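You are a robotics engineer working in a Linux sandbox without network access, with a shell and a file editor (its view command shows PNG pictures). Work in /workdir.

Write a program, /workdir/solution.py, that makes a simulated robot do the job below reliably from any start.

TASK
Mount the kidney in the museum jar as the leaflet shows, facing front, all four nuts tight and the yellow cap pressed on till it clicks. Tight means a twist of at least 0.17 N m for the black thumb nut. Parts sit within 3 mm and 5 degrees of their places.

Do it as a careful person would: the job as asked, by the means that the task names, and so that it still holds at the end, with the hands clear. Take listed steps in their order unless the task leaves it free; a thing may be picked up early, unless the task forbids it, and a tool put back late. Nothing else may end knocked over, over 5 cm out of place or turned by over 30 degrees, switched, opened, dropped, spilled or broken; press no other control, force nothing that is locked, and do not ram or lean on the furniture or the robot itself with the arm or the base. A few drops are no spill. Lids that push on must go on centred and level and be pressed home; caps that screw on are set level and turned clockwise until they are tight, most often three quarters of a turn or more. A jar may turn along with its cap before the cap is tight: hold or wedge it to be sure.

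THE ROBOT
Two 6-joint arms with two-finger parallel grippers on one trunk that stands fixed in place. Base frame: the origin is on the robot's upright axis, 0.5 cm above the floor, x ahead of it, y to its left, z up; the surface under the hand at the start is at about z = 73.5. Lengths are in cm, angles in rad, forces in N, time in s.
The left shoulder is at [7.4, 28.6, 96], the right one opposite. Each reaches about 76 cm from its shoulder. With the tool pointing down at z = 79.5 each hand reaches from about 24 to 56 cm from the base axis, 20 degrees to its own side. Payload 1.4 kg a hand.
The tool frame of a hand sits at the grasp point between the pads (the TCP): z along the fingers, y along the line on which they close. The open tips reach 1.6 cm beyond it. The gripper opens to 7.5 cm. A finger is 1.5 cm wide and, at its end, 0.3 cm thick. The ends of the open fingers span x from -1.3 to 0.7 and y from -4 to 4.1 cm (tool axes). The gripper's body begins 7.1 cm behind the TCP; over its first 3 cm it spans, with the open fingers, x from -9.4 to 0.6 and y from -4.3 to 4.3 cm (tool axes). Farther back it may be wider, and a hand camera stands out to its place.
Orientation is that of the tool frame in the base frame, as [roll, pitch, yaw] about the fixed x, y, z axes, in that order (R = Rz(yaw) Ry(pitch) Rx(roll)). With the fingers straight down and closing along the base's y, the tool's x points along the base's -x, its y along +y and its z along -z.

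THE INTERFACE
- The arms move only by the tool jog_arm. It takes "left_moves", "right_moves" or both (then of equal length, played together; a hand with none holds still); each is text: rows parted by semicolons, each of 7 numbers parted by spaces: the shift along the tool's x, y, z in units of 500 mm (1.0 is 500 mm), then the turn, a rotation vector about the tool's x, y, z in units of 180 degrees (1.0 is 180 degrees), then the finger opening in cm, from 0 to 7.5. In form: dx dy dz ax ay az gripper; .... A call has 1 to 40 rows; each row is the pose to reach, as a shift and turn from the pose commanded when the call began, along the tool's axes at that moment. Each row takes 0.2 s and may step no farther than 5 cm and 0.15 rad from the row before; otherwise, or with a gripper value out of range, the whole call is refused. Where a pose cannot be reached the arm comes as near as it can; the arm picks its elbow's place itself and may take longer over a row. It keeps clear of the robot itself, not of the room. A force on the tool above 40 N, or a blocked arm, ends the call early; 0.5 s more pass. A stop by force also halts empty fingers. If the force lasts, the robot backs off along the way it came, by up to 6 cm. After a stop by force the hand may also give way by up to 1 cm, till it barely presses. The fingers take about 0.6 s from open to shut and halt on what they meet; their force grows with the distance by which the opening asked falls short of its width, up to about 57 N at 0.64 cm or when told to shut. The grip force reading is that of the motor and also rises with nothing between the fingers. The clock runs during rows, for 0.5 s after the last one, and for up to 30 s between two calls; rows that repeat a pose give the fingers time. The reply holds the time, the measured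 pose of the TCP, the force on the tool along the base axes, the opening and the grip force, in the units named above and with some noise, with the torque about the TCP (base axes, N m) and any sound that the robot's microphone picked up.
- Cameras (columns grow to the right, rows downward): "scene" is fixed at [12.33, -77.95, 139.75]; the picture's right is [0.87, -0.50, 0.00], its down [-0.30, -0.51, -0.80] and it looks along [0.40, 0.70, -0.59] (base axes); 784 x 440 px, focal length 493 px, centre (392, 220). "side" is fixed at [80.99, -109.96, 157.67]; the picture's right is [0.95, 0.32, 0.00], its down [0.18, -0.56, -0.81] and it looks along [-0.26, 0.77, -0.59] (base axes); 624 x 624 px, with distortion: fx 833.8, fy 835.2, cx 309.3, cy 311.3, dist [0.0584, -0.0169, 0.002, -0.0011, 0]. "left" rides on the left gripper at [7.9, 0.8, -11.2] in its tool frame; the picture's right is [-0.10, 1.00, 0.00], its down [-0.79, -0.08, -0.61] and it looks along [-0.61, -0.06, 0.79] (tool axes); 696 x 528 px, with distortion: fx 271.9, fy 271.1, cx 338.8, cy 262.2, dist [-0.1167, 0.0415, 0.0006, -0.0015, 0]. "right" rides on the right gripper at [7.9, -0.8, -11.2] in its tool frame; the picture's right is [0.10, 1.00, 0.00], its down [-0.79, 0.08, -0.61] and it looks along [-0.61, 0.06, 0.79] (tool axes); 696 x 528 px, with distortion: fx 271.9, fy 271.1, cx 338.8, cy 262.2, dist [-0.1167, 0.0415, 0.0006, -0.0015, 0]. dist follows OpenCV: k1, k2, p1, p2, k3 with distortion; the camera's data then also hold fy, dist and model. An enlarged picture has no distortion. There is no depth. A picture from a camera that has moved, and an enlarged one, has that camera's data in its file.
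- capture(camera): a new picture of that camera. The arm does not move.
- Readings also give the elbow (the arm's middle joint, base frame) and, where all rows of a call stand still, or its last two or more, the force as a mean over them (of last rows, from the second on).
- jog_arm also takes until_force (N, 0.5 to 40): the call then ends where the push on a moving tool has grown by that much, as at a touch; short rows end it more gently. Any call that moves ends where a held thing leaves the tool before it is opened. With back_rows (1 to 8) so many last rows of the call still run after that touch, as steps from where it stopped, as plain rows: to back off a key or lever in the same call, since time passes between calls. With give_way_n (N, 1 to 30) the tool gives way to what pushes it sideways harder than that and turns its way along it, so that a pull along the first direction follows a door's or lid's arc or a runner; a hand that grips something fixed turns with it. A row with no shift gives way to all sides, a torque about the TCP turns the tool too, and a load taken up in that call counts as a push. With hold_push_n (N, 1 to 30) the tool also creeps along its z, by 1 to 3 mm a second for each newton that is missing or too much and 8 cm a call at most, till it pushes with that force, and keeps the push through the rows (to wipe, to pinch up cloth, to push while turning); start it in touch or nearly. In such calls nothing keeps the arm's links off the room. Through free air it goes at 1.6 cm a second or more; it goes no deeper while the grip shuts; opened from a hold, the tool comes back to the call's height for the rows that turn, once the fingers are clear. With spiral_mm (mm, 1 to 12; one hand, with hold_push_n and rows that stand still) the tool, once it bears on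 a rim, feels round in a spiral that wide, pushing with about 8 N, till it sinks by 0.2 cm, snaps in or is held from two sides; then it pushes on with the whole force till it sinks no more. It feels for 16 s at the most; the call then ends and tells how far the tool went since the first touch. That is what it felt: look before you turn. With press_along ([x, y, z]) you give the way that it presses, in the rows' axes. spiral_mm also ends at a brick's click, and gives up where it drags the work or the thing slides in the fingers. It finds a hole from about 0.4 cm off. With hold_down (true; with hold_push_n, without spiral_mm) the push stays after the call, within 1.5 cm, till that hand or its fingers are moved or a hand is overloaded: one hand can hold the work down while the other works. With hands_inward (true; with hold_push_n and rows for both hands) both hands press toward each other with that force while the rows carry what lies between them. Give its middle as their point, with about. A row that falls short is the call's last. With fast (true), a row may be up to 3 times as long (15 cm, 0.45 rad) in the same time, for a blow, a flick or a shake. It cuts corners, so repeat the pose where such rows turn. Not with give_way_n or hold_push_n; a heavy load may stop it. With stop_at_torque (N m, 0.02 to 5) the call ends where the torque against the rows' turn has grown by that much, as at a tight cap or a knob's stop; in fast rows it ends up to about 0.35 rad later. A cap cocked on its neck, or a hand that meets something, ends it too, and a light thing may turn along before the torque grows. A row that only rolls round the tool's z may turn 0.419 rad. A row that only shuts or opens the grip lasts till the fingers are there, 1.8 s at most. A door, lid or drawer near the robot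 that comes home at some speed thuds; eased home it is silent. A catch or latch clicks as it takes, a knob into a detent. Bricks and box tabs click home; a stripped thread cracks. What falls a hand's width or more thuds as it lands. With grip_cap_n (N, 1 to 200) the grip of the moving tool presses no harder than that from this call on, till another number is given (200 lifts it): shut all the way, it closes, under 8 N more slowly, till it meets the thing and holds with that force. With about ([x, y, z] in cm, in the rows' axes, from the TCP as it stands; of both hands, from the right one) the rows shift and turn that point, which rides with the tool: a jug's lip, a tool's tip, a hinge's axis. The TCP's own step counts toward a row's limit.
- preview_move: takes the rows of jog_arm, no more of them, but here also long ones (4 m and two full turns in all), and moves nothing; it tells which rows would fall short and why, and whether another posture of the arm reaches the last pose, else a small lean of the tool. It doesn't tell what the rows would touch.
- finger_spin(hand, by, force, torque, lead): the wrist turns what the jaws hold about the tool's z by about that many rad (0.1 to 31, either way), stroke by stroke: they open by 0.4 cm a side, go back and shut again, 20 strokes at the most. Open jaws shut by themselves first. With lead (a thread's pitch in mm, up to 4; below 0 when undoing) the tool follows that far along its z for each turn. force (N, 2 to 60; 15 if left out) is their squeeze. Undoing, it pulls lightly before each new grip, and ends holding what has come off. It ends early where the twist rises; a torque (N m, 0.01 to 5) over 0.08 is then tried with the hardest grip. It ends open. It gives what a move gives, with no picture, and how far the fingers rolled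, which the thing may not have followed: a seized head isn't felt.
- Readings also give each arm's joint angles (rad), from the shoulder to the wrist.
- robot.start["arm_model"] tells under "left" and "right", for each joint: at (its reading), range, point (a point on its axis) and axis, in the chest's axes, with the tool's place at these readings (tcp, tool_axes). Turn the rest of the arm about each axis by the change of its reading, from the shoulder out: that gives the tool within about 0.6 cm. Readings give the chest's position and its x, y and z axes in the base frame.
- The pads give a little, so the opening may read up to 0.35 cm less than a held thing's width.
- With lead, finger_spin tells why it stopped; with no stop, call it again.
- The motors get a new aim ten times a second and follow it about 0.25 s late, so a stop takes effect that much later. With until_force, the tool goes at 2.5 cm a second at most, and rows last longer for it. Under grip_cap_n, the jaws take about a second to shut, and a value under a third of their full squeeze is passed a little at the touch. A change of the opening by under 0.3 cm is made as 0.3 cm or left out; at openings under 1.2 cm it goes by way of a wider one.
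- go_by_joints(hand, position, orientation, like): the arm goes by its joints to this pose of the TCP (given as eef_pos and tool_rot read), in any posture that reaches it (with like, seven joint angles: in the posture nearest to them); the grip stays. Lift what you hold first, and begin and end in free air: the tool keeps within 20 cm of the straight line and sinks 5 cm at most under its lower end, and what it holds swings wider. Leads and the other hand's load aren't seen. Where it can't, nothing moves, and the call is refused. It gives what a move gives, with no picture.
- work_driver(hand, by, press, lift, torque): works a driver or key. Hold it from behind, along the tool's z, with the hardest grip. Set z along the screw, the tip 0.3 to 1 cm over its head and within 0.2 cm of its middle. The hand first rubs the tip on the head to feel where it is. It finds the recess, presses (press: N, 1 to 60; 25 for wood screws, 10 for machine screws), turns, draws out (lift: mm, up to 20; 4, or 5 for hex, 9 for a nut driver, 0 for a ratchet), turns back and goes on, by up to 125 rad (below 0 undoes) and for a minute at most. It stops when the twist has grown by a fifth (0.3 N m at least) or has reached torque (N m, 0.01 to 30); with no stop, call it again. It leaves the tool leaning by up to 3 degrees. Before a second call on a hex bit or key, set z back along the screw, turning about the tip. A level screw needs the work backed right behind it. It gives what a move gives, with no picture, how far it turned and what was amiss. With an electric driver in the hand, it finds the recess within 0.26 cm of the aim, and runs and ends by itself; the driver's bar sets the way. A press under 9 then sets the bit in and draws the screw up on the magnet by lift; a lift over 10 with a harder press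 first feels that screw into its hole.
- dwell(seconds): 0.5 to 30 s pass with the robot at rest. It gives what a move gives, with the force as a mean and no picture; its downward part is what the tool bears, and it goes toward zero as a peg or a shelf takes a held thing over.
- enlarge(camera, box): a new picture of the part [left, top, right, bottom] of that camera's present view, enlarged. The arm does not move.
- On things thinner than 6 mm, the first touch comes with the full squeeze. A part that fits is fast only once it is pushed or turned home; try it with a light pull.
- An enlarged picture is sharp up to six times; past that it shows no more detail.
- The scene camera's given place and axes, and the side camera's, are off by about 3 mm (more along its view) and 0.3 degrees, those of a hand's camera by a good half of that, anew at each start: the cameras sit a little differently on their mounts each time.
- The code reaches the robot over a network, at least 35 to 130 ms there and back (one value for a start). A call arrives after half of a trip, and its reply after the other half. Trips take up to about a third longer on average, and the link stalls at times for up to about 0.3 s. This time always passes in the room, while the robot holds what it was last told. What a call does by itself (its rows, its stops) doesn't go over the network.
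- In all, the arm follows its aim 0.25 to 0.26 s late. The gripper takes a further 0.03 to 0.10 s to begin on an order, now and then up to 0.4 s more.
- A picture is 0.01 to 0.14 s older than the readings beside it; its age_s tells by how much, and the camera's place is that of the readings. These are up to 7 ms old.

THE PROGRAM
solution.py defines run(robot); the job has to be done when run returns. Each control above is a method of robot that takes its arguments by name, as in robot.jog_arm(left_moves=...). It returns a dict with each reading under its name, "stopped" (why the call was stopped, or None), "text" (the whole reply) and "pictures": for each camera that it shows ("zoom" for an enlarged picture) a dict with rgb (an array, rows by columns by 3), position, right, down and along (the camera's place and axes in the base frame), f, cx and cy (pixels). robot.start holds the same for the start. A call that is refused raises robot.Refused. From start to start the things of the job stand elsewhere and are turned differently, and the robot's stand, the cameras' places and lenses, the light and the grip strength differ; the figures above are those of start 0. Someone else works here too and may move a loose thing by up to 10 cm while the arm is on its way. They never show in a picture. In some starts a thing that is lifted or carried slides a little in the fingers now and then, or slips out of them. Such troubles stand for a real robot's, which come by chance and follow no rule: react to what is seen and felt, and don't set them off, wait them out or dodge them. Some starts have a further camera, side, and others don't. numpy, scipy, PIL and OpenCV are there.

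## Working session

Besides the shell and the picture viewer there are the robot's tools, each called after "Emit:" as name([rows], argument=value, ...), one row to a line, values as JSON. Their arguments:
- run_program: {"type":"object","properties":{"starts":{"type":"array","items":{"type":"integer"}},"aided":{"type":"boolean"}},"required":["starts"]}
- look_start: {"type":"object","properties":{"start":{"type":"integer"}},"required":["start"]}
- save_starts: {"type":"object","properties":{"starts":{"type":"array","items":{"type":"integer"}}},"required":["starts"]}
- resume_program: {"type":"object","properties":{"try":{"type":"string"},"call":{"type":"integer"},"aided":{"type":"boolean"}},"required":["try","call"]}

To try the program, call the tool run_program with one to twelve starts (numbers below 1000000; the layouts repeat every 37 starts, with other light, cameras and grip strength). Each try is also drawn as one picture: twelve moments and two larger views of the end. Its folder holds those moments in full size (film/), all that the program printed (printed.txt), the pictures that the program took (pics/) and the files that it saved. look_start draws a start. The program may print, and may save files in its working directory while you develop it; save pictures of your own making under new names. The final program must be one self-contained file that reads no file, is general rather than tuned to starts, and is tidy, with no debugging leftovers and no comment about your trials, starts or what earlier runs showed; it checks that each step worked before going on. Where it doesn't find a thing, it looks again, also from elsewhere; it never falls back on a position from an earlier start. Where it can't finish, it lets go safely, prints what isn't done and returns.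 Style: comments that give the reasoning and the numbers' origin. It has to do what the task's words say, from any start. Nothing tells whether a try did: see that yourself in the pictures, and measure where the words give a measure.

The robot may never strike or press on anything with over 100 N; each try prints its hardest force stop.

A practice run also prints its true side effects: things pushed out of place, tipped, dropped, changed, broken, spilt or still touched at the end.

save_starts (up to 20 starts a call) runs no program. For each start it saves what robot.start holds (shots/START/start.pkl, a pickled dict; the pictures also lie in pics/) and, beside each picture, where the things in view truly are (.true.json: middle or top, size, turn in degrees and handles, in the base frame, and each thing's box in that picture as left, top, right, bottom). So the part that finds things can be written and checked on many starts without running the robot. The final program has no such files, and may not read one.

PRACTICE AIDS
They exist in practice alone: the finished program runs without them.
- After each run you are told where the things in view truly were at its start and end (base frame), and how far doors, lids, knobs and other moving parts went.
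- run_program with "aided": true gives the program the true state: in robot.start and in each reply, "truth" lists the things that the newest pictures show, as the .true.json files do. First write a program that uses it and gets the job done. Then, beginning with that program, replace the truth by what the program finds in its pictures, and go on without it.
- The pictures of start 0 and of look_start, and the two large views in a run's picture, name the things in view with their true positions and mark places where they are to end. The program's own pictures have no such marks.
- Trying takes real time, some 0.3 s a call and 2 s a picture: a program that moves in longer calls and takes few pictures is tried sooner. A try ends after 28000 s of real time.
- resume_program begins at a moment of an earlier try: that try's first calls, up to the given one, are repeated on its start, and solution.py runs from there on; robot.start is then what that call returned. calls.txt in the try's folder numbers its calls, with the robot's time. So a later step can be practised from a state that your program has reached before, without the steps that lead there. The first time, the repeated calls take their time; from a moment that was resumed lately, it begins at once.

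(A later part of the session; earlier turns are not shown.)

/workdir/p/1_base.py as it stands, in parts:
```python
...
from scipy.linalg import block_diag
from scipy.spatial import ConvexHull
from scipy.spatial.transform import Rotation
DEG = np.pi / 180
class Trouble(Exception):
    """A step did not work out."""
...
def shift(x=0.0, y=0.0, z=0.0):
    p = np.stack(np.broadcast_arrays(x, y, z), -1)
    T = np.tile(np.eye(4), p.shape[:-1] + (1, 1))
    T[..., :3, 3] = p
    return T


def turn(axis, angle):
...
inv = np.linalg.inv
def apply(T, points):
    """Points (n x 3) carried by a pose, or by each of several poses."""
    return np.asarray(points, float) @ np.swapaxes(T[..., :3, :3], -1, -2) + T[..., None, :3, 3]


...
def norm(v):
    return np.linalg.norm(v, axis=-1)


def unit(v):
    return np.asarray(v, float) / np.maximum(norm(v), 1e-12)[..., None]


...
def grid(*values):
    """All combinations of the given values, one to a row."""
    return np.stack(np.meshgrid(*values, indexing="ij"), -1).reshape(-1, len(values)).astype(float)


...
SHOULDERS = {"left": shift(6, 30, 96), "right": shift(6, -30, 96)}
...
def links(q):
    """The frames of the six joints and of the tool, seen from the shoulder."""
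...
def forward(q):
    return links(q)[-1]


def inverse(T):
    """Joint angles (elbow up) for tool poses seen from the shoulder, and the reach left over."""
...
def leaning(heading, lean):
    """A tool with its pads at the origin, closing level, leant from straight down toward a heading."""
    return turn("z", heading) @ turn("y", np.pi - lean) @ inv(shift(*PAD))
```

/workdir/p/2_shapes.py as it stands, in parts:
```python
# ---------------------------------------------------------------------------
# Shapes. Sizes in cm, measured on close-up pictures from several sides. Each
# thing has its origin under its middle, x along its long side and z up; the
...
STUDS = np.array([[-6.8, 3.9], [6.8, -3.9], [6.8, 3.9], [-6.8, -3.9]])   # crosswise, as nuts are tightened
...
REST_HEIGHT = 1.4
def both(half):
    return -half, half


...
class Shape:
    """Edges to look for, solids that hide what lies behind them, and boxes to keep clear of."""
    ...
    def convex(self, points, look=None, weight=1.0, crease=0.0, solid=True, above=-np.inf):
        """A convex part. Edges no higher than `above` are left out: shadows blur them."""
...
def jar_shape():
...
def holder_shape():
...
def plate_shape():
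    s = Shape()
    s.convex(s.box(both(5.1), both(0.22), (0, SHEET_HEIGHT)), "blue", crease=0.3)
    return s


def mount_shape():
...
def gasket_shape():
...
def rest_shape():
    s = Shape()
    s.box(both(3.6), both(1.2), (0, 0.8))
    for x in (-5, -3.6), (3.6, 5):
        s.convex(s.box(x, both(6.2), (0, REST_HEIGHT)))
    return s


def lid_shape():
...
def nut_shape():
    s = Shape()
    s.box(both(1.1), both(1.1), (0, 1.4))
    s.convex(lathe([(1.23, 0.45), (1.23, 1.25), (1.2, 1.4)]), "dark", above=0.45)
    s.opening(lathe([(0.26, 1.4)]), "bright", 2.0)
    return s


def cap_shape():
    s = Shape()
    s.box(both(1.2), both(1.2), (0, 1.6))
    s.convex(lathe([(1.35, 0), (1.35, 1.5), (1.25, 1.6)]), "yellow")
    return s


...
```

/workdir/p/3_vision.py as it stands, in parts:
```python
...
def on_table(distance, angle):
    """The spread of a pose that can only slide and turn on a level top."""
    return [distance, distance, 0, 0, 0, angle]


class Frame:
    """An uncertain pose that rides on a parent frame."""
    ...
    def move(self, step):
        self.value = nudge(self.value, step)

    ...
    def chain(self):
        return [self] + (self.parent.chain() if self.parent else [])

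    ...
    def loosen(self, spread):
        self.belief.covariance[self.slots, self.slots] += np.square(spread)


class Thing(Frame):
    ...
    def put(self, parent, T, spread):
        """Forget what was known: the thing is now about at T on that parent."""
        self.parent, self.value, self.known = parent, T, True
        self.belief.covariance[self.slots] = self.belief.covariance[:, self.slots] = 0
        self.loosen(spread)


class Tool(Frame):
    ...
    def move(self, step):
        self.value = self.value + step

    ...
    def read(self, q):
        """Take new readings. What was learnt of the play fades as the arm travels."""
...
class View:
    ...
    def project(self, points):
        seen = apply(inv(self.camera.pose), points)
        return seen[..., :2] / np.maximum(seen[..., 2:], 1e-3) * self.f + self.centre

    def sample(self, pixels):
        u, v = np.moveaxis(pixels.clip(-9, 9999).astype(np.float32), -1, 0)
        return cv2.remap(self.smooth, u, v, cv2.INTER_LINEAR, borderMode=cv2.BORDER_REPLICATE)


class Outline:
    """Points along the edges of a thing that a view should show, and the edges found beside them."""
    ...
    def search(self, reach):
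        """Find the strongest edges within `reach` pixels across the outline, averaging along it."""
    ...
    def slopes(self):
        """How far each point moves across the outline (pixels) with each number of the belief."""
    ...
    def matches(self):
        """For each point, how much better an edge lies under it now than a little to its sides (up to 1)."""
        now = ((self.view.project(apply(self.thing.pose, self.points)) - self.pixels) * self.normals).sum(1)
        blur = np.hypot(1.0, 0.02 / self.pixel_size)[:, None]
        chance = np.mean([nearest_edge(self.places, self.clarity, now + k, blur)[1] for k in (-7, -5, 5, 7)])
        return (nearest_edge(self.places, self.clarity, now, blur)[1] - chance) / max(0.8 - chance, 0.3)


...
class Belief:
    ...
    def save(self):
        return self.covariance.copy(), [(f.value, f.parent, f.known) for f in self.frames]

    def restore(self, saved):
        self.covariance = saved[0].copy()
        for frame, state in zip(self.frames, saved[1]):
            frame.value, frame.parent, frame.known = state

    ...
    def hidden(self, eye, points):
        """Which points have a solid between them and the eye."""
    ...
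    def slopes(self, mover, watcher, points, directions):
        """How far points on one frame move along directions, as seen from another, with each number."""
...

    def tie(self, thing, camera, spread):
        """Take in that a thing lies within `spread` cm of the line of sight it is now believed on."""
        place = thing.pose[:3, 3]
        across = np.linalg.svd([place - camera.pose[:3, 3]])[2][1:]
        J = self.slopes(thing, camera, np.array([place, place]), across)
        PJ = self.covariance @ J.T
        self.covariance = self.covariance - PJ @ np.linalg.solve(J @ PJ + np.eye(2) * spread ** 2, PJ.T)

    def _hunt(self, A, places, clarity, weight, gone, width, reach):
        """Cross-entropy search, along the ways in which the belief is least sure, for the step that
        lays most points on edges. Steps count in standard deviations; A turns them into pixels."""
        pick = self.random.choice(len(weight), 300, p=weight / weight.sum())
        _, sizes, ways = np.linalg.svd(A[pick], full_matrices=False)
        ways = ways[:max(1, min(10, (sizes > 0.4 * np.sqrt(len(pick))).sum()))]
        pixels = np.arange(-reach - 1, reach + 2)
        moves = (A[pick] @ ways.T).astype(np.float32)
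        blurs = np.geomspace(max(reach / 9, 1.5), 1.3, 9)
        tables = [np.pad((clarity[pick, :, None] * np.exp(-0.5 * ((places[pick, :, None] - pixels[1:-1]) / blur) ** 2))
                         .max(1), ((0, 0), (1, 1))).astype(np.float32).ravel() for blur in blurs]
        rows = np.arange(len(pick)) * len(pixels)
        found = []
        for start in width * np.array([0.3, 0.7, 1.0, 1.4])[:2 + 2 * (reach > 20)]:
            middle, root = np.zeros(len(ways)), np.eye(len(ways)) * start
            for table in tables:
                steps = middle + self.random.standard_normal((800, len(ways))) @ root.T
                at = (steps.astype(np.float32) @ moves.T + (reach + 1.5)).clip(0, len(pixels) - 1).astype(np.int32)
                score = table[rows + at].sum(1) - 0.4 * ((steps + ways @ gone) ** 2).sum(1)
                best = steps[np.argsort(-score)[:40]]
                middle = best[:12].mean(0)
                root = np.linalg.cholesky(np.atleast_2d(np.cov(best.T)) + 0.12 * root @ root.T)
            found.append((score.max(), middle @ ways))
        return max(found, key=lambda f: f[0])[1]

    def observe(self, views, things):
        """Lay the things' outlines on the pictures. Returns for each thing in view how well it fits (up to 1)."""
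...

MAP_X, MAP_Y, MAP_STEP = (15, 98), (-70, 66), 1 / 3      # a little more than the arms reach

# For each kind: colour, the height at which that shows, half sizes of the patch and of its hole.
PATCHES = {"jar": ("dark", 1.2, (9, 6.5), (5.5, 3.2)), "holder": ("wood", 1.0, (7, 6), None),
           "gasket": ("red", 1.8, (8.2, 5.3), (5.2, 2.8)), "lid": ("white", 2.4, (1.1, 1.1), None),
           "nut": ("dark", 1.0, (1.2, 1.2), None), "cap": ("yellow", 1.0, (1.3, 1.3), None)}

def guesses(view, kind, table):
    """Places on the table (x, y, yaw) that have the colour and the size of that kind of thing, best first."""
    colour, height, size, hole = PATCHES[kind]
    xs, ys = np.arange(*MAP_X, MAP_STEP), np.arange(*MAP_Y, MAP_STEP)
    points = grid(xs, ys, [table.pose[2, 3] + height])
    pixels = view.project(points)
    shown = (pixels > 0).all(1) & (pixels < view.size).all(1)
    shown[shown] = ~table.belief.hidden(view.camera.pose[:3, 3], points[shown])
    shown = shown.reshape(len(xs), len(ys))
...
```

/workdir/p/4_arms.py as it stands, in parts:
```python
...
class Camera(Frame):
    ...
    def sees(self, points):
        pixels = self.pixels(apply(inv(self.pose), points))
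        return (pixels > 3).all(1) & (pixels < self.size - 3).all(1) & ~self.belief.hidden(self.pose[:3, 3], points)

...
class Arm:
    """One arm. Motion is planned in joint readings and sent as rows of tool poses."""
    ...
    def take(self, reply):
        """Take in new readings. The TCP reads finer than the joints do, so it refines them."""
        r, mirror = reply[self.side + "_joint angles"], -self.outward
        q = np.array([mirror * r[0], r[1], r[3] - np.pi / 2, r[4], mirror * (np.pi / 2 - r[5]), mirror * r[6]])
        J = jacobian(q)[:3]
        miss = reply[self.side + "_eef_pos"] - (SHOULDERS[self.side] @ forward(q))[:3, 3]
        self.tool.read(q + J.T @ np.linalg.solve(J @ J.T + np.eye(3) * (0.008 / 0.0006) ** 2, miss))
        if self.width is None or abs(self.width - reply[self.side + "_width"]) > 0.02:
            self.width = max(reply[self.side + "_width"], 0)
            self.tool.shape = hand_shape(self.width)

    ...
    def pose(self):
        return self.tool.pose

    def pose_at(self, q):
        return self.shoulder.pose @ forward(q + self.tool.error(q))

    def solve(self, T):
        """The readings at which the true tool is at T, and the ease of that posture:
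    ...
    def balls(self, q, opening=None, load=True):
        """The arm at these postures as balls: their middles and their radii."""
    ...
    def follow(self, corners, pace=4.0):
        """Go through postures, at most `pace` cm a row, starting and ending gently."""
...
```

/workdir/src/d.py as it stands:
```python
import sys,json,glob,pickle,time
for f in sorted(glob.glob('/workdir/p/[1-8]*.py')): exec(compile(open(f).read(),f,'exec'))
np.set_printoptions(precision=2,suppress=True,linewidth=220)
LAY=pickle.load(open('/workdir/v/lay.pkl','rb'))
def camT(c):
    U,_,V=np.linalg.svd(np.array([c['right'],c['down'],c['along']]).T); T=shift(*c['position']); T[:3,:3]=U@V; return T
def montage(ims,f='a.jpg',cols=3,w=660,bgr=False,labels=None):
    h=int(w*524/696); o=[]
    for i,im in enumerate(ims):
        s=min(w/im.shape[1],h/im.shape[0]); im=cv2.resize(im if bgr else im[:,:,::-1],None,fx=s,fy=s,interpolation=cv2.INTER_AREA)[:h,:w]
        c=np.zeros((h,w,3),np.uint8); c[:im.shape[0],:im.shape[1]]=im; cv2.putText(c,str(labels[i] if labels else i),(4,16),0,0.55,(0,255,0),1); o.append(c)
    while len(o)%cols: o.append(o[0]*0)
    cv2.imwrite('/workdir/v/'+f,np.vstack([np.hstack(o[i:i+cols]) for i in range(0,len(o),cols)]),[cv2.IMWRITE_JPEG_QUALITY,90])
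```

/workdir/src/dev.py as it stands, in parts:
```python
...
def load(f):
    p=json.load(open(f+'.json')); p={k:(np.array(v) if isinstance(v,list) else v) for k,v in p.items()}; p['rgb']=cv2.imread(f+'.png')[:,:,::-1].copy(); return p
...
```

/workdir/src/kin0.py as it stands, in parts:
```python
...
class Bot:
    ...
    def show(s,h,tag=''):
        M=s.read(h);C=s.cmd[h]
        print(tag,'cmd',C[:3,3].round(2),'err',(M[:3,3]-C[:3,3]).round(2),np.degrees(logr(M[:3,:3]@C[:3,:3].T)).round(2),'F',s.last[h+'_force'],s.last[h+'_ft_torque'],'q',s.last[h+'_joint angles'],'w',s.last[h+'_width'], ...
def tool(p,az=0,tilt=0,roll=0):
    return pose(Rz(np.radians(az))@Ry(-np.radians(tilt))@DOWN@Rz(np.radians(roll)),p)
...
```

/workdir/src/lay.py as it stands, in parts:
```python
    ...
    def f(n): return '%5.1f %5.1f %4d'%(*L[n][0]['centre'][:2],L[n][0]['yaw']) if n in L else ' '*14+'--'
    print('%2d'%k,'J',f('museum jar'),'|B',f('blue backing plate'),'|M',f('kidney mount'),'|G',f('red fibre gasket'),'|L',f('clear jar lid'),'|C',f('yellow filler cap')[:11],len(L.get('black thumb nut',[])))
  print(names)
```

View /workdir/runs/006_start0/film.png

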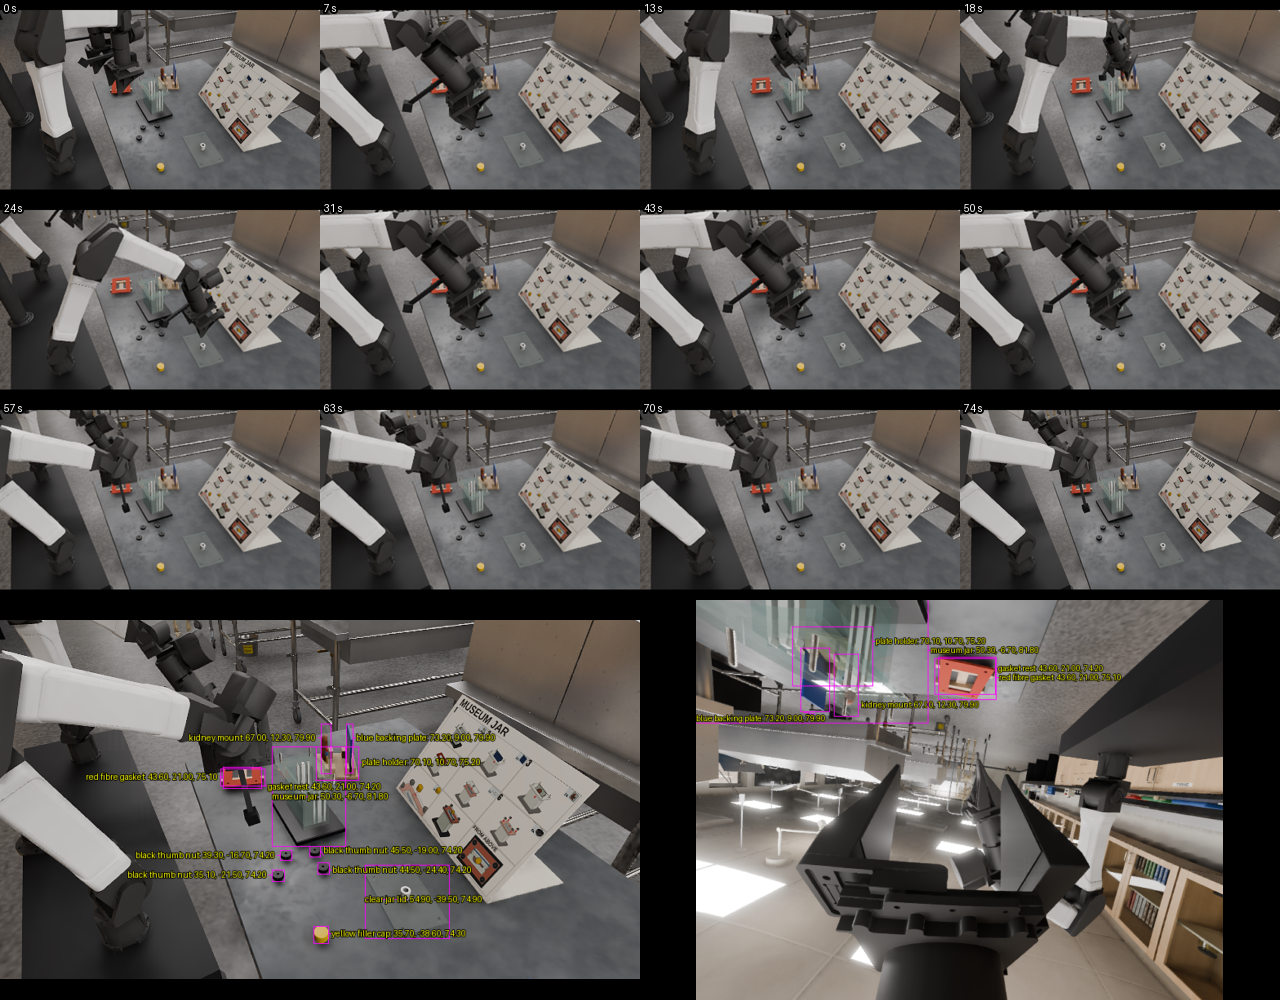

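```bash
cd /workdir; python3 - <<'E'
s=open('/workdir/p/2_shapes.py').read()
s=s.rstrip()+'''


def arm_shape(q):
    """What of an arm hides things, seen from its shoulder: upper arm, forearm and wrist."""
    s, frames = Shape(), links(q)
    s.convex(apply(frames[1], grid(both(4.5), both(4.5), (-4, 31))))
    s.convex(apply(frames[2], grid((-2, 27), both(4), (0, 10))))
    s.convex(apply(frames[3], grid((-3.5, 11), both(4), (-3.5, 7))))
    return s


'''
open('/workdir/p/2_shapes.py','w').write(s)
s=open('/workdir/p/4_arms.py').read()
s=s.replace('''        if self.width is None or abs''','''        self.shoulder.shape = arm_shape(self.q)
        if self.width is None or abs''')
open('/workdir/p/4_arms.py','w').write(s)
s=open('/workdir/p/3_vision.py').read()
a=s.index('    def tie('); b=s.index('    def _hunt(')
s=s[:a]+'''    def measure(self, slopes, misses, spread):
        """Take in measurements, each good to `spread`, that exceed what was believed by `misses`."""
        PJ = self.covariance @ slopes.T
        gain = PJ @ inv(slopes @ PJ + np.eye(len(slopes)) * spread ** 2)
        self.move(gain @ misses)
        self.covariance = self.covariance - gain @ PJ.T

    def sight(self, thing, camera, place, spread):
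        """Take in that a thing's upright axis passes within `spread` cm of the line of sight to a place."""
        point = np.r_[thing.pose[:2, 3], place[2]]
        across = np.linalg.svd([place - camera.pose[:3, 3]])[2][1:]
        self.measure(self.slopes(thing, camera, np.array([point, point]), across), across @ (place - point), spread)

    def doubt(self, mover, watcher, points=((0, 0, 0),)):
        """The widest standard deviation of points on one frame, as seen from another."""
        widest = 0
        for point in apply(mover.pose, points):
            J = self.slopes(mover, watcher, np.tile(point, (3, 1)), np.eye(3))
            widest = max(widest, np.linalg.eigvalsh(J @ self.covariance @ J.T)[-1])
        return np.sqrt(widest)

'''+s[b:]
a=s.index('def guesses(')
s=s[:a]+'''def likeness(view, kind, table):
    """For each cell of the map and each yaw, how much it looks like that kind of thing; and which cells show."""
    colour, height, size, hole = PATCHES[kind]
    points = grid(MAP_X, MAP_Y, [table.pose[2, 3] + height])
    pixels = view.project(points)
    shown = (pixels > 0).all(1) & (pixels < view.size).all(1)
    shown[shown] = ~table.belief.hidden(view.camera.pose[:3, 3], points[shown])
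    shown = shown.reshape(len(MAP_X), len(MAP_Y))
    flat = view.sample(pixels.reshape(len(MAP_X), len(MAP_Y), 2)) + 8
    if shown.any():
        flat /= np.median(flat[shown], axis=0)       # most of it is grey: this takes out the colour cast
    flat[~shown] = 1
    light = flat.mean(2)
    red, green, blue = np.moveaxis(flat, 2, 0) / light
    small = size[0] < 2
    light = light * 80 / cv2.medianBlur((light * 80).clip(1, 255).astype(np.uint8), 25 if small else 121)

    def ramp(value, zero, one):
        return np.clip((value - zero) / (one - zero), 0, 1)

    evidence = shown * {"dark": ramp(light, 0.9, 0.55) * ramp(abs(red - blue), 0.45, 0.25),
                        "white": ramp(light, 1.05, 1.5) * ramp(abs(red - blue), 0.3, 0.2),
                        "red": ramp(red - green, 0.3, 0.5),
                        "yellow": ramp(green - blue, 0.2, 0.45) * ramp(red - green, 0.55, 0.4),
                        "wood": ramp(red - blue, 0.1, 0.22) * ramp(red - green, 0.45, 0.3)}[colour]
    radius = int((np.hypot(*size) + 2) / MAP_STEP)
    cells = np.arange(-radius, radius + 1) * MAP_STEP
    scores = []
    for yaw in YAWS[:1] if small else YAWS:
        x, y = np.abs(apply(turn("z", -yaw), grid(cells, cells, [0])))[:, :2].T.reshape(2, len(cells), -1)
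        outside = np.hypot(x, y) - size[0] if small else np.maximum(x - size[0], y - size[1])
        patch = (outside < 0) & ~((x < hole[0]) & (y < hole[1]) if hole else np.False_)
        around = (outside > 0.7) & (outside < 2)
        scores.append(cv2.filter2D(evidence.astype(np.float32), -1, patch / patch.sum() - 1.5 * around / around.sum()))
    return np.array(scores).clip(0, None), shown


def guesses(views, kind, table):
    """Likely places of that kind of thing, best first, each as (camera, place, yaw).

    A thing on the table shows at the same place in every view; a picture of it on the leaflet doesn't."""
    maps = [likeness(view, kind, table) for view in views]
    near = np.ones((9, 9))
    highest = [cv2.dilate(scores.max(0), near) for scores, _ in maps]
    shown = [cv2.erode(shown.astype(np.uint8), near) for _, shown in maps]
    accord = (sum(np.sqrt(h) * s for h, s in zip(highest, shown)) + 0.1) / (sum(shown) + 0.5)
    found = []
    for view, (scores, _), high in zip(views, maps, highest):
        for i, j in np.argwhere((scores.max(0) == high) & (high > 0.1)):
            place = np.array([MAP_X[i], MAP_Y[j], table.pose[2, 3] + PATCHES[kind][1]])
            found.append((accord[i, j] ** 2 * high[i, j], view.camera, place, YAWS[scores[:, i, j].argmax()]))
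    return [f[1:] for f in sorted(found, key=lambda f: -f[0])]


'''
s=s.replace('''MAP_X, MAP_Y, MAP_STEP = (15, 98), (-70, 66), 1 / 3      # a little more than the arms reach
''','''MAP_STEP = 1 / 3
MAP_X, MAP_Y = np.arange(15, 98, MAP_STEP), np.arange(-70, 66, MAP_STEP)     # a little more than the arms reach
YAWS = np.arange(-180, 0, 7.5) * DEG         # those at which a thing's front is toward the robot
''')
open('/workdir/p/3_vision.py','w').write(s)
E
cat > p/5_bench.py <<'E'
# ---------------------------------------------------------------------------
# The bench: both arms, the things, and the ways between them.
# ---------------------------------------------------------------------------

def box_distance(points, boxes):
    """From each point to the nearest of some boxes; below zero inside one."""
    beyond = np.abs(points[..., None, :] - boxes.mean(2)) - (boxes[:, :, 1] - boxes[:, :, 0]) / 2
    return (norm(beyond.clip(0, None)) + beyond.max(-1).clip(None, 0)).min(-1)


class Bench:
    AMPLE = 6.0        # clearances aren't worked out beyond this

    def __init__(self, robot):
        self.robot = robot
        self.belief = belief = Belief()
        self.table = Frame(belief, shift(z=73.8), None, [0, 0, 0.9, 0, 0, 0])
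        self.scene = Camera(robot, belief, "scene", None, np.eye(4), [0.3, 0.3, 0.5, 0.005, 0.005, 0.005])
        self.arms = self.left, self.right = [Arm(robot, belief, side, self.on_reply) for side in ("left", "right")]
        self.jar = Thing(belief, "jar", jar_shape())
        self.holder = Thing(belief, "holder", holder_shape())
        self.plate = Thing(belief, "blue plate", plate_shape())
        self.mount = Thing(belief, "kidney mount", mount_shape())
        self.gasket = Thing(belief, "gasket", gasket_shape())
        self.rest = Thing(belief, "gasket rest", rest_shape())
        self.lid = Thing(belief, "lid", lid_shape())
        self.cap = Thing(belief, "cap", cap_shape())
        self.nuts = [Thing(belief, "nut", nut_shape()) for _ in STUDS]
        self.things = [f for f in belief.frames if isinstance(f, Thing)]
        self.heard = ""

    def on_reply(self, reply):
        for arm in self.arms:
            arm.take(reply)
        self.heard += reply["text"]

    def other(self, arm):
        return self.right if arm is self.left else self.left

    def family(self, thing):
        """A thing and what rides on it."""
        return [t for t in self.things if t.known and thing in t.chain()]

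    # -- Room to move -------------------------------------------------------

    def room(self, arm, q, opening=None, ignoring=(), load=True):
        """For each posture, the clearance from the table, the things and the other arm."""
        middles, radii = arm.balls(q, opening, load)
        clear = np.full(middles.shape[:-1], self.AMPLE) + radii
        if self.table not in ignoring:
            clear = np.minimum(clear, middles[..., 2] - self.table.pose[2, 3])
        for thing in self.things:
            if thing.known and thing not in ignoring and thing is not arm.held:
                local, boxes = apply(inv(thing.pose), middles), np.array(thing.shape.boxes)
                bounds = np.array([np.c_[boxes.min((0, 2)), boxes.max((0, 2))]])
                near = box_distance(local, bounds) < clear
                clear[near] = np.minimum(clear[near], box_distance(local[near], boxes))
        clear = (clear - radii).min(-1)
        other = self.other(arm)
        return clear if other in ignoring else np.minimum(clear, self.apart(arm, q, other.q))

    def apart(self, arm, q, others):
        """The clearance between the arms, less the 3 cm that the robot wants between its own parts."""
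        sets = []
        for a, postures in (arm, q), (self.other(arm), np.atleast_2d(others)):
            middles, radii = a.balls(postures, 7.5, load=False)
            keep = (radii > 0) | (np.arange(len(radii)) % 11 == 0)
            sets.append((middles[..., keep, :], radii[keep]))
        (mine, radii), (theirs, their_radii) = sets
        distance = cdist(mine.reshape(-1, 3), theirs.reshape(-1, 3)) - np.tile(their_radii, len(theirs))
        return (distance.min(1).reshape(mine.shape[:-1]) - radii).min(-1) - 3

    def route(self, arm, goal):
        """The shortest way to a posture that keeps 2 cm clear, by raised or drawn-in postures if need be."""
        def detours(q):
            T = arm.pose_at(q)
            back = unit((arm.shoulder.pose - T)[:2, 3])
            postures, ease = arm.solve(np.array([shift(*back * b, up) @ T for b in (0, 7, 16) for up in (0, 5, 11, 18, 26)]))
            return [q] + [p for p in postures[1:][ease[1:] > 0.3] if self.room(arm, p) > 2] + [self.parking(arm)]

        def length(a, b):
            return np.abs(a - b) @ [40, 40, 30, 15, 12, 5]

        starts, ends, tried = detours(arm.q), detours(goal), {}

        def free(a, b):
            key = a.tobytes() + b.tobytes()
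            if key not in tried:
                along = np.linspace(0, 1, int(length(a, b) / 2.5) + 3)
                clear = self.room(arm, a + along[:, None] * (b - a))
                # Near an end that is itself close to something, it is enough not to come closer.
                needed = np.minimum(clear[0] + 0.1 * along * length(a, b), clear[-1] + 0.1 * (1 - along) * length(a, b))
                tried[key] = (clear > np.minimum(needed - 0.3, 2)).all()
            return tried[key]

        ways = [[arm.q, a, b, goal] for a in starts for b in ends]
        for way in sorted(ways, key=lambda w: sum(map(length, w, w[1:]))):
            if free(way[0], way[1]) and free(way[2], way[3]) and free(way[1], way[2]):
                return way[1:]
        return None

    def travel(self, arm, T, later=()):
        """Through free air to T. The other arm makes way for that and for the poses that come later."""
        postures, ease = arm.solve(np.array([T, *later]))
        if ease[0] < 0.02:
            raise Trouble(f"the {arm.side} arm can't reach there")
        other = self.other(arm)
        way = self.apart(arm, postures, other.q).min() > 2 and self.route(arm, postures[0])
        if not way:
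            self.park(other)
            way = self.route(arm, postures[0])
        if not way:
            raise Trouble(f"there is no clear way for the {arm.side} arm")
        arm.follow(way, 2.5 if arm.held else 4.0)

    def parking(self, arm):
        T = shift(31, 42 * arm.outward, 105) @ leaning(25 * DEG * arm.outward, 35 * DEG)
        return inverse(inv(SHOULDERS[arm.side]) @ T)[0]

    def park(self, arm):
        """Out of the way. Rows are relative, so this also ties the command to a known pose again."""
        q = self.parking(arm)
        if np.abs(q - arm.told).max() > 1e-6:
            way = self.route(arm, q)
            if not way:
                raise Trouble(f"there is no clear way for the {arm.side} arm")
            arm.follow(way)
            T = SHOULDERS[arm.side] @ forward(q)
            self.on_reply(self.robot.go_by_joints(hand=arm.side, position=T[:3, 3].tolist(),
                                                  orientation=Rotation.from_matrix(T[:3, :3]).as_euler("xyz").tolist()))
            arm.told, arm.trim = q, np.zeros(6)

    # -- Looking ------------------------------------------------------------

    def watch(self, arm, points, across=None, later=(), slope=35 * DEG):
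        """Bring an arm's camera to see these points from near by, down at about that slope, and if it
        can be, square to the direction `across`. It keeps clear of the other arm's later poses."""
        middle, size = points.mean(0), norm(np.ptp(points, axis=0))
        nearest = max(21, 1.4 * size)
        heading, dip, distance, skew = grid(np.arange(-130, 131, 10) * DEG, np.arange(12, 76, 9) * DEG,
                                            nearest + np.array([0, 4, 9, 15, 23]), np.array([-28, 0, 28]) * DEG).T
        sight = np.c_[np.cos(heading) * np.cos(dip), np.sin(heading) * np.cos(dip), -np.sin(dip)]
        eyes = middle - sight * distance[:, None]
        # The part of the picture that the hand leaves free lies round 9 degrees under the tool's z.
        T = shift(*eyes.T) @ turn("z", heading + skew) @ turn("y", 81 * DEG + dip) @ shift(*-arm.camera.value[:3, 3])
        q, ease = arm.solve(T)
        merit = -distance / 20 - 1.5 * abs(dip - slope) - 0.5 * abs(skew) - 0.2 * np.abs(q - arm.q).max(1)
        if across is not None:
            merit -= 2.5 * (unit(sight[:, :2]) @ unit(across[:2])) ** 2
        other = self.other(arm)
        taken = np.vstack([other.q, *(other.solve(T)[0] for T in later)])
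        best, seen = None, 0
        arm.tool.known = arm.shoulder.known = False
        for i in sorted(np.flatnonzero(ease > 0.8), key=lambda i: -merit[i]):
            if seen > 60 or best and best[0] > merit[i]:
                break
            if self.apart(arm, q[i], taken) > 2.5 and self.room(arm, q[i]) > 3:
                seen += 1
                worth = merit[i] - 3 * self.belief.hidden(eyes[i], points + 0.3 * unit(eyes[i] - points)).mean()
                best = max(best, (worth, i)) if best else (worth, i)
        arm.tool.known = arm.shoulder.known = True
        way = best and self.route(arm, q[best[1]])
        if way:
            arm.follow(way)
        return bool(way)

    def look(self, cameras, things, points=None):
        """Picture some things with each camera that sees them, and fit them. Returns the fits."""
        self.on_reply(self.robot.dwell(seconds=0.5))
        if points is None:
            points = np.vstack([apply(t.pose, t.shape.points) for t in things])
        self.views = [c.look(points, 0.6 + 2 * max(self.belief.doubt(t, c) for t in things))
                      for c in cameras if c.sees(points + unit(c.pose[:3, 3] - points)).mean() > 0.3]
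        return self.belief.observe(self.views, things)

    def lay(self, thing, place, yaw):
        """Suppose that a thing stands on the table about there, as it does at the start."""
        height = REST_HEIGHT if thing is self.gasket else 0
        round_one = thing.name in ("nut", "cap")
        thing.put(self.table, shift(*place[:2], height) @ turn("z", yaw), on_table(5, 0 if round_one else 0.12))
        if thing is self.holder:
            self.plate.put(thing, shift(0, 3.6, 0.78), [0.2, 0.07, 0, 0.02, 0, 0.008])
            self.mount.put(thing, shift(0, -2.37, 0.78) @ turn("x", 0.025), [0.2, 0.07, 0, 0.025, 0, 0.008])


E
sed -i 's/^from scipy.spatial import ConvexHull/from scipy.spatial import ConvexHull\nfrom scipy.spatial.distance import cdist/' p/1_base.py
cat > /tmp/a.py <<'E'
exec(open('/workdir/src/d.py').read())
d=pickle.load(open('/workdir/runs/007_start8/data.pkl','rb'))
for p in d: print({k:(v if k not in('rgb','read','cmd') else type(v)) for k,v in p.items()})
print(leaning(-15*DEG,26*DEG))
sys.path.insert(0,'/workdir/src'); import kin0
print(kin0.tool([0,0,0],-15,26))
E
python3 /tmp/a.py
```

```text
{'position': array([ 18.89,  28.  , 117.75]), 'right': array([0.34, 0.94, 0.04]), 'down': array([ 0.41, -0.19,  0.89]), 'along': array([ 0.85, -0.29, -0.45]), 'f': 247.7, 'cx': 341.8, 'cy': 260.4, 'age_s': 0.045, 'rgb': <class 'numpy.ndarray'>, 'cam': 'left', 'tag': '', 'read': <class 'dict'>, 'cmd': <class 'dict'>, 'w': {'left': 7.5, 'right': 7.5}, 'truth': [{'name': 'blue backing plate', 'centre': [78.3, 15.1, 80.2], 'size': [10.2, 0.5, 11.2], 'yaw': -123.0, 'tilt': 0, 'foot_top_z': [74.6, 85.8]}, {'name': 'kidney mount', 'centre': [72.4, 18.9, 80.2], 'size': [10.2, 2.3, 11.2], 'yaw': -123.0, 'tilt': 2, 'foot_top_z': [74.6, 85.9]}, {'name': 'red fibre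 gasket', 'centre': [53.7, 22.7, 75.4], 'size': [16.4, 10.6, 0.4], 'yaw': -71.0, 'tilt': 0, 'foot_top_z': [75.2, 75.6]}, {'name': 'clear jar lid', 'centre': [66.0, -27.1, 75.3], 'size': [16.4, 10.6, 2.8], 'yaw': 146.0, 'tilt': 0, 'foot_top_z': [73.9, 76.7]}, {'name': 'black thumb nut', 'centre': [47.2, -15.0, 74.5], 'size': [2.5, 2.5, 1.4], 'yaw': 40.0, 'tilt': 0, 'foot_top_z': [73.8, 75.2]}, {'name': 'black thumb nut', 'centre': [45.0, -22.9, 74.5], 'size': [2.5, 2.5, 1.4], 'yaw': -2.0, 'tilt': 0, 'foot_top_z': [73.8, 75.2]}, {'name': 'black thumb nut', 'centre': [50.8, -21.3, 74.5], 'size': [2.5, 2.5, 1.4], 'yaw': -1.0, 'tilt': 0, 'foot_top_z': [73.8, 75.2]}, {'name': 'black thumb nut', 'centre': [46.1, -27.2, 74.5], 'size': [2.5, 2.5, 1.4], 'yaw': -1.0, 'tilt': 0, 'foot_top_z': [73.8, 75.2]}, {'name': 'yellow filler cap', 'centre': [51.2, -47.4, 74.6], 'size': [2.7, 2.7, 1.6], 'yaw': -131.0, 'tilt': 0, 'foot_top_z': [73.8, 75.4]}, {'name': 'gasket rest', 'centre': [53.7, 22.7, 74.5], 'size': [10.0, 12.4, 1.4], 'yaw': -71.0, 'tilt': 0, 'foot_top_z': [73.8, 75.2]}]}
{'position': array([ 18.31, -29.86, 117.75]), 'right': array([-0.18,  0.98, -0.04]), 'down': array([0.44, 0.12, 0.89]), 'along': array([ 0.88,  0.14, -0.45]), 'f': 247.7, 'cx': 341.8, 'cy': 260.4, 'age_s': 0.039, 'rgb': <class 'numpy.ndarray'>, 'cam': 'right', 'tag': '', 'read': <class 'dict'>, 'cmd': <class 'dict'>, 'w': {'left': 7.5, 'right': 7.5}, 'truth': [{'name': 'blue backing plate', 'centre': [78.3, 15.1, 80.2], 'size': [10.2, 0.5, 11.2], 'yaw': -123.0, 'tilt': 0, 'foot_top_z': [74.6, 85.8]}, {'name': 'kidney mount', 'centre': [72.4, 18.9, 80.2], 'size': [10.2, 2.3, 11.2], 'yaw': -123.0, 'tilt': 2, 'foot_top_z': [74.6, 85.9]}, {'name': 'red fibre gasket', 'centre': [53.7, 22.7, 75.4], 'size': [16.4,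 10.6, 0.4], 'yaw': -71.0, 'tilt': 0, 'foot_top_z': [75.2, 75.6]}, {'name': 'clear jar lid', 'centre': [66.0, -27.1, 75.3], 'size': [16.4, 10.6, 2.8], 'yaw': 146.0, 'tilt': 0, 'foot_top_z': [73.9, 76.7]}, {'name': 'black thumb nut', 'centre': [47.2, -15.0, 74.5], 'size': [2.5, 2.5, 1.4], 'yaw': 40.0, 'tilt': 0, 'foot_top_z': [73.8, 75.2]}, {'name': 'black thumb nut', 'centre': [45.0, -22.9, 74.5], 'size': [2.5, 2.5, 1.4], 'yaw': -2.0, 'tilt': 0, 'foot_top_z': [73.8, 75.2]}, {'name': 'black thumb nut', 'centre': [50.8, -21.3, 74.5], 'size': [2.5, 2.5, 1.4], 'yaw': -1.0, 'tilt': 0, 'foot_top_z': [73.8, 75.2]}, {'name': 'black thumb nut', 'centre': [46.1, -27.2, 74.5], 'size': [2.5, 2.5, 1.4], 'yaw': -1.0, 'tilt': 0, 'foot_top_z': [73.8, 75.2]}, {'name': 'yellow filler cap', 'centre': [51.2, -47.4, 74.6], 'size': [2.7, 2.7, 1.6], 'yaw': -131.0, 'tilt': 0, 'foot_top_z': [73.8, 75.4]}, {'name': 'gasket rest', 'centre': [53.7, 22.7, 74.5], 'size': [10.0, 12.4, 1.4], 'yaw': -71.0, 'tilt': 0, 'foot_top_z': [73.8, 75.2]}]}
{'position': array([ 36.78,  54.58, 176.37]), 'right': array([-0.96, -0.28,  0.  ]), 'down': array([-0.24,  0.81, -0.54]), 'along': array([ 0.15, -0.52, -0.84]), 'f': 573.1, 'cx': 392.0, 'cy': 220.0, 'age_s': 0.021, 'rgb': <class 'numpy.ndarray'>, 'cam': 'scene', 'tag': '', 'read': <class 'dict'>, 'cmd': <class 'dict'>, 'w': {'left': 7.5, 'right': 7.5}, 'truth': [{'name': 'blue backing plate', 'centre': [78.3, 15.1, 80.2], 'size': [10.2, 0.5, 11.2], 'yaw': -123.0, 'tilt': 0, 'foot_top_z': [74.6, 85.8]}, {'name': 'kidney mount', 'centre': [72.4, 18.9, 80.2], 'size': [10.2, 2.3, 11.2], 'yaw': -123.0, 'tilt': 2, 'foot_top_z': [74.6, 85.9]}, {'name': 'red fibre gasket', 'centre': [53.7, 22.7, 75.4], 'size': [16.4, 10.6, 0.4], 'yaw': -71.0, 'tilt': 0, 'foot_top_z':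 [75.2, 75.6]}, {'name': 'clear jar lid', 'centre': [66.0, -27.1, 75.3], 'size': [16.4, 10.6, 2.8], 'yaw': 146.0, 'tilt': 0, 'foot_top_z': [73.9, 76.7]}, {'name': 'black thumb nut', 'centre': [47.2, -15.0, 74.5], 'size': [2.5, 2.5, 1.4], 'yaw': 40.0, 'tilt': 0, 'foot_top_z': [73.8, 75.2]}, {'name': 'black thumb nut', 'centre': [45.0, -22.9, 74.5], 'size': [2.5, 2.5, 1.4], 'yaw': -2.0, 'tilt': 0, 'foot_top_z': [73.8, 75.2]}, {'name': 'black thumb nut', 'centre': [50.8, -21.3, 74.5], 'size': [2.5, 2.5, 1.4], 'yaw': -1.0, 'tilt': 0, 'foot_top_z': [73.8, 75.2]}, {'name': 'black thumb nut', 'centre': [46.1, -27.2, 74.5], 'size': [2.5, 2.5, 1.4], 'yaw': -1.0, 'tilt': 0, 'foot_top_z': [73.8, 75.2]}, {'name': 'yellow filler cap', 'centre': [51.2, -47.4, 74.6], 'size': [2.7, 2.7, 1.6], 'yaw': -131.0, 'tilt': 0, 'foot_top_z': [73.8, 75.4]}, {'name': 'gasket rest', 'centre': [53.7, 22.7, 74.5], 'size': [10.0, 12.4, 1.4], 'yaw': -71.0, 'tilt': 0, 'foot_top_z': [73.8, 75.2]}]}
[[-0.87  0.26  0.42 -0.38]
 [ 0.23  0.97 -0.11  0.1 ]
 [-0.44  0.   -0.9   1.03]
 [ 0.    0.    0.    1.  ]]
[[-0.87  0.26  0.42  0.  ]
 [ 0.23  0.97 -0.11  0.  ]
 [-0.44  0.   -0.9   0.  ]
 [ 0.    0.    0.    1.  ]]
```

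```bash
cd /workdir; python3 - <<'E'
s=open('/workdir/p/5_bench.py').read()
s=s.rstrip()+'''

    def turn_to_fit(self, thing, views):
        """Try a thing at every yaw of a half turn and leave it at the best."""
        def fit(T):
            thing.value = T
            outlines = [o for o in (Outline(view, thing) for view in views) if len(o.points) >= 5]
            for o in outlines:
                o.search(10)
            return sum(o.matches() @ o.weight for o in outlines)

        thing.value = max(thing.value @ turn("z", np.arange(0, 180, 1.2) * DEG), key=fit)
        thing.loosen(on_table(0.1, 0.02))

    def find(self, thing, views):
        """Follow up the likely places in wide views with enlarged ones, till the thing's outline fits."""
        kind = thing.name
        places = guesses(views, kind, self.table)
        tried = []
        for camera, place, yaw in places:
            taken = [t for t in self.things if t.known
                     and box_distance(apply(inv(t.pose), [place]), np.array(t.shape.boxes)) < 1]
            if taken or any(norm(place - p) < 2 for p in tried) or len(tried) == 4:
                continue
            tried.append(place)
            saved = self.belief.save()
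            self.lay(thing, place, yaw)
            self.belief.sight(thing, camera, place, 0.8)
            for view in views:
                same = [p for c, p, _ in places if c is view.camera is not camera
                        and norm((p - thing.pose[:3, 3])[:2]) < 1.5 + 3 * self.belief.doubt(thing, c)]
                if same:
                    self.belief.sight(thing, view.camera, same[0], 0.8)
            fits = self.look([view.camera for view in views], self.family(thing))
            if thing is self.lid:
                self.turn_to_fit(thing, self.views)
                fits = self.belief.observe(self.views, [thing])
            if fits.get(thing, 0) > FITS[kind]:
                return True
            self.belief.restore(saved)
        return False

    def survey(self, things):
        """Find things anew, from above with all cameras; if need be again from other places."""
        for thing in things:
            for part in self.family(thing):
                part.known = False
        for x, y, z, inward in (30, 25, 110, 12), (38, 19, 111, 0), (36, 36, 108, 30):
            for arm in self.arms:
                if not arm.held:
                    self.travel(arm, shift(x, y * arm.outward, z) @ leaning(-inward * DEG * arm.outward, 26 * DEG))
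            self.on_reply(self.robot.dwell(seconds=0.5))
            area = grid((25, 85), (-58, 55), [self.table.pose[2, 3]])
            views = [self.scene.look(area)] + [arm.camera.look() for arm in self.arms if not arm.held]
            for thing in things:
                if not thing.known:
                    self.find(thing, views)
            if all(thing.known for thing in things):
                return
        raise Trouble("I can't find the " + " or the ".join(t.name for t in things if not t.known))


'''
s=s.replace('''def box_distance(''','''# How well an outline has to fit for the thing to count as seen. Chance gives 0, a perfect fit 1.
FITS = {"jar": 0.3, "holder": 0.3, "gasket": 0.4, "lid": 0.3, "nut": 0.5, "cap": 0.5}


def box_distance(''')
open('/workdir/p/5_bench.py','w').write(s)
E
cat > p/9_dev.py <<'E'


# ===== development harness (not part of the final program) =====
import time, pickle, sys, traceback, json
np.set_printoptions(precision=2, suppress=True, linewidth=200)
DEV = dict(calls=0, pics=0, t0=time.time(), n=0, bench=None, truth={}, clock=0, save=True)
LOGF = open('log.txt', 'a')


def log(*a):
    print('[%d %.0fs]' % (DEV['calls'], time.time() - DEV['t0']), *a, file=LOGF, flush=True)


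def short(T):
    e = Rotation.from_matrix(T[:3, :3]).as_euler('xyz') / DEG
    return '(%.2f %.2f %.2f | %.1f %.1f %.1f)' % (*T[:3, 3], *e)


class Spy:
    def __init__(s, robot, start=None):
        s.r = robot; s.start = start or robot.start; s.Refused = robot.Refused

    def __getattr__(s, name):
        f = getattr(s.r, name)

        def g(**kw):
            DEV['calls'] += 1
            r = f(**kw)
            DEV['clock'] = r.get('clock', DEV['clock'])
            if 'left_width' in r: DEV['last'] = r
            if name in ('enlarge', 'capture'): DEV['pics'] += 1
            if r.get('truth'): DEV['truth'] = r['truth']
            extra = [l for l in r['text'].split('\n') if l and not l.startswith(('clock', 'left_', 'right_', 'chest'))]
            if r['stopped'] or (extra and name not in ('enlarge', 'capture')): log('  <', name, r['stopped'], extra)
            return r
        return g


_observe = Belief.observe


def observe(self, views, things):
    before = {t: t.value for t in things}; t0 = time.time()
    fits = _observe(self, views, things)
    t1 = time.time() - t0; DEV['n'] += 1; per = []
    for v in views:
        im = v.rgb[:, :, ::-1].copy(); s = []
        for t in things:
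            o = Outline(v, t)
            if len(o.points) >= 5:
                o.search(10); m = o.matches(); s.append('%.2f' % (m @ o.weight / o.weight.sum()))
                for p, k in zip(o.pixels, m): cv2.circle(im, tuple(int(x * 8) for x in p), 7, (0, 255, 0) if k > .4 else (255, 0, 255), -1, cv2.LINE_AA, 3)
            else: s.append('-')
        per.append(v.camera.name[0] + ':' + '/'.join(s))
        if DEV['save']: cv2.imwrite('o%03d_%s.jpg' % (DEV['n'], v.camera.name[0]), im, [cv2.IMWRITE_JPEG_QUALITY, 88])
    log('o%03d' % DEV['n'], '%.1fs' % t1, ' '.join(per), '; '.join('%s %.2f %s d%.2f' % (t.name[:6], fits.get(t, -9), short(t.value), norm(gap(before[t], t.value)[:3])) for t in things))
    return fits


Belief.observe = observe
_trouble = Trouble.__init__


def trouble_init(s, *a):
    Exception.__init__(s, *a); log('TROUBLE', *a)


Trouble.__init__ = trouble_init


def checkpoint(b, name):
    F = b.belief.frames; ix = lambda f: None if f is None else F.index(f)
    st = dict(calls=DEV['calls'], n=DEV['n'], cov=b.belief.covariance, frames=[(f.value, ix(f.parent), f.known) for f in F],
              arms=[(a.told, a.trim, a.opening, ix(a.held), a.q) for a in b.arms],
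              start={k: ({c: {**p, 'rgb': np.zeros(p['rgb'].shape[:2] + (0,))} for c, p in v.items()} if k == 'pictures' else v) for k, v in b.robot.start.items()},
              last={k: v for k, v in DEV['last'].items() if k != 'pictures'},
              homes={ix(t): T for t, T in getattr(b, 'homes', {}).items()})
    pickle.dump(st, open('cp_%s.pkl' % name, 'wb')); log('CHECKPOINT', name)


def revive(robot, path):
    st = pickle.load(open(path, 'rb'))
    b = Bench(Spy(robot, st['start'])); F = b.belief.frames
    b.on_reply(st['last']); DEV['last'] = st['last']
    b.belief.covariance = st['cov']
    for f, (v, p, k) in zip(F, st['frames']): f.value, f.parent, f.known = v, None if p is None else F[p], k
    for a, (told, trim, o, h, q) in zip(b.arms, st['arms']): a.told, a.trim, a.opening, a.held = told, trim, o, None if h is None else F[h]
    b.homes = {F[i]: T for i, T in st['homes'].items()}
    DEV['calls'], DEV['n'] = st['calls'], st['n']
    return b


E
cat > t1.py <<'E'
def run(robot):
    b = Bench(Spy(robot))
    try:
        b.survey([b.jar, b.gasket, b.holder, b.lid, b.cap, *b.nuts])
    except Trouble as e: print(e)
    checkpoint(b,'survey')
    print(DEV['calls'],DEV['pics'],'%.0f s'%(time.time()-DEV['t0']))
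E
cat > mk <<'E'
#!/bin/bash
cat /workdir/p/[1-9]*.py $1 > /workdir/solution.py
E
chmod +x mk; ./mk t1.py; python3 -m py_compile solution.py
```

```text
(no output)
```

Emit:
run_program(starts=[0,8], aided=true)

```text
start 0: the program ran to its end; ended at 47 s after 55 calls; force stops 0; side effects: none; picture: runs/010_start0/film.png
truly, at the start (base frame, cm): blue backing plate middle [73.2, 9.0, 79.9], turned -118.0 degrees; kidney mount middle [67.0, 12.3, 79.9], turned -118.0 degrees; red fibre gasket middle [43.6, 21.0, 75.1], turned -111.0 degrees; clear jar lid middle [54.9, -39.5, 74.9], turned 77.0 degrees; black thumb nut middle [39.3, -16.7, 74.2], turned 158.0 degrees; black thumb nut middle [35.1, -21.5, 74.2], turned 26.0 degrees; black thumb nut middle [45.5, -19.0, 74.2], turned -27.0 degrees; black thumb nut middle [44.5, -24.4, 74.2], turned 146.0 degrees; yellow filler cap middle [35.7, -38.6, 74.3], turned -18.0 degrees; museum jar middle [50.3, -6.7, 81.8], turned -96.0 degrees; gasket rest middle [43.6, 21.0, 74.2], turned -111.0 degrees
truly, at the end (base frame, cm): blue backing plate middle [73.2, 9.0, 79.9], turned -118.0 degrees; kidney mount middle [67.0, 12.3, 79.9], turned -118.0 degrees; red fibre gasket middle [43.6, 21.0, 75.1], turned -111.0 degrees; clear jar lid middle [54.9, -39.5, 74.9], turned 77.0 degrees; black thumb nut middle [39.3, -16.7, 74.2], turned 158.0 degrees; black thumb nut middle [35.1, -21.5, 74.2], turned 26.0 degrees; black thumb nut middle [45.5, -19.0, 74.2], turned -27.0 degrees; black thumb nut middle [44.5, -24.4, 74.2], turned 146.0 degrees; yellow filler cap middle [35.7, -38.6, 74.3], turned -18.0 degrees; gasket rest middle [43.6, 21.0, 74.2], turned -111.0 degrees;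 museum jar middle [50.3, -6.7, 81.8], turned -96.0 degrees
the left arm can't reach there
55 39 69 s

start 8: the program ran to its end; ended at 110 s after 97 calls; force stops 0; side effects: none; picture: runs/010_start8/film.png
truly, at the start (base frame, cm): blue backing plate middle [78.3, 15.1, 80.2], turned -123.0 degrees; kidney mount middle [72.4, 18.9, 80.2], turned -123.0 degrees; red fibre gasket middle [53.7, 22.7, 75.4], turned -71.0 degrees; clear jar lid middle [66.0, -27.1, 75.3], turned 146.0 degrees; black thumb nut middle [47.2, -15.0, 74.5], turned 40.0 degrees; black thumb nut middle [45.0, -22.9, 74.5], turned -2.0 degrees; black thumb nut middle [50.8, -21.3, 74.5], turned -1.0 degrees; black thumb nut middle [46.1, -27.2, 74.5], turned -1.0 degrees; yellow filler cap middle [51.2, -47.4, 74.6], turned -131.0 degrees; gasket rest middle [53.7, 22.7, 74.5], turned -71.0 degrees
truly, at the end (base frame, cm): blue backing plate middle [78.3, 15.1, 80.2], turned -123.0 degrees; kidney mount middle [72.4, 18.9, 80.2], turned -123.0 degrees; red fibre gasket middle [53.7, 22.7, 75.4], turned -71.0 degrees; clear jar lid middle [66.0, -27.1, 75.3], turned 146.0 degrees; black thumb nut middle [47.2, -15.0, 74.5], turned 40.0 degrees; black thumb nut middle [45.0, -22.9, 74.5], turned -2.0 degrees; black thumb nut middle [50.8, -21.3, 74.5], turned -1.0 degrees; black thumb nut middle [46.1, -27.2, 74.5], turned -1.0 degrees; yellow filler cap middle [51.2, -47.4, 74.6], turned -131.0 degrees; gasket rest middle [53.7, 22.7, 74.5], turned -71.0 degrees
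I can't find the lid
97 68 158 s
```

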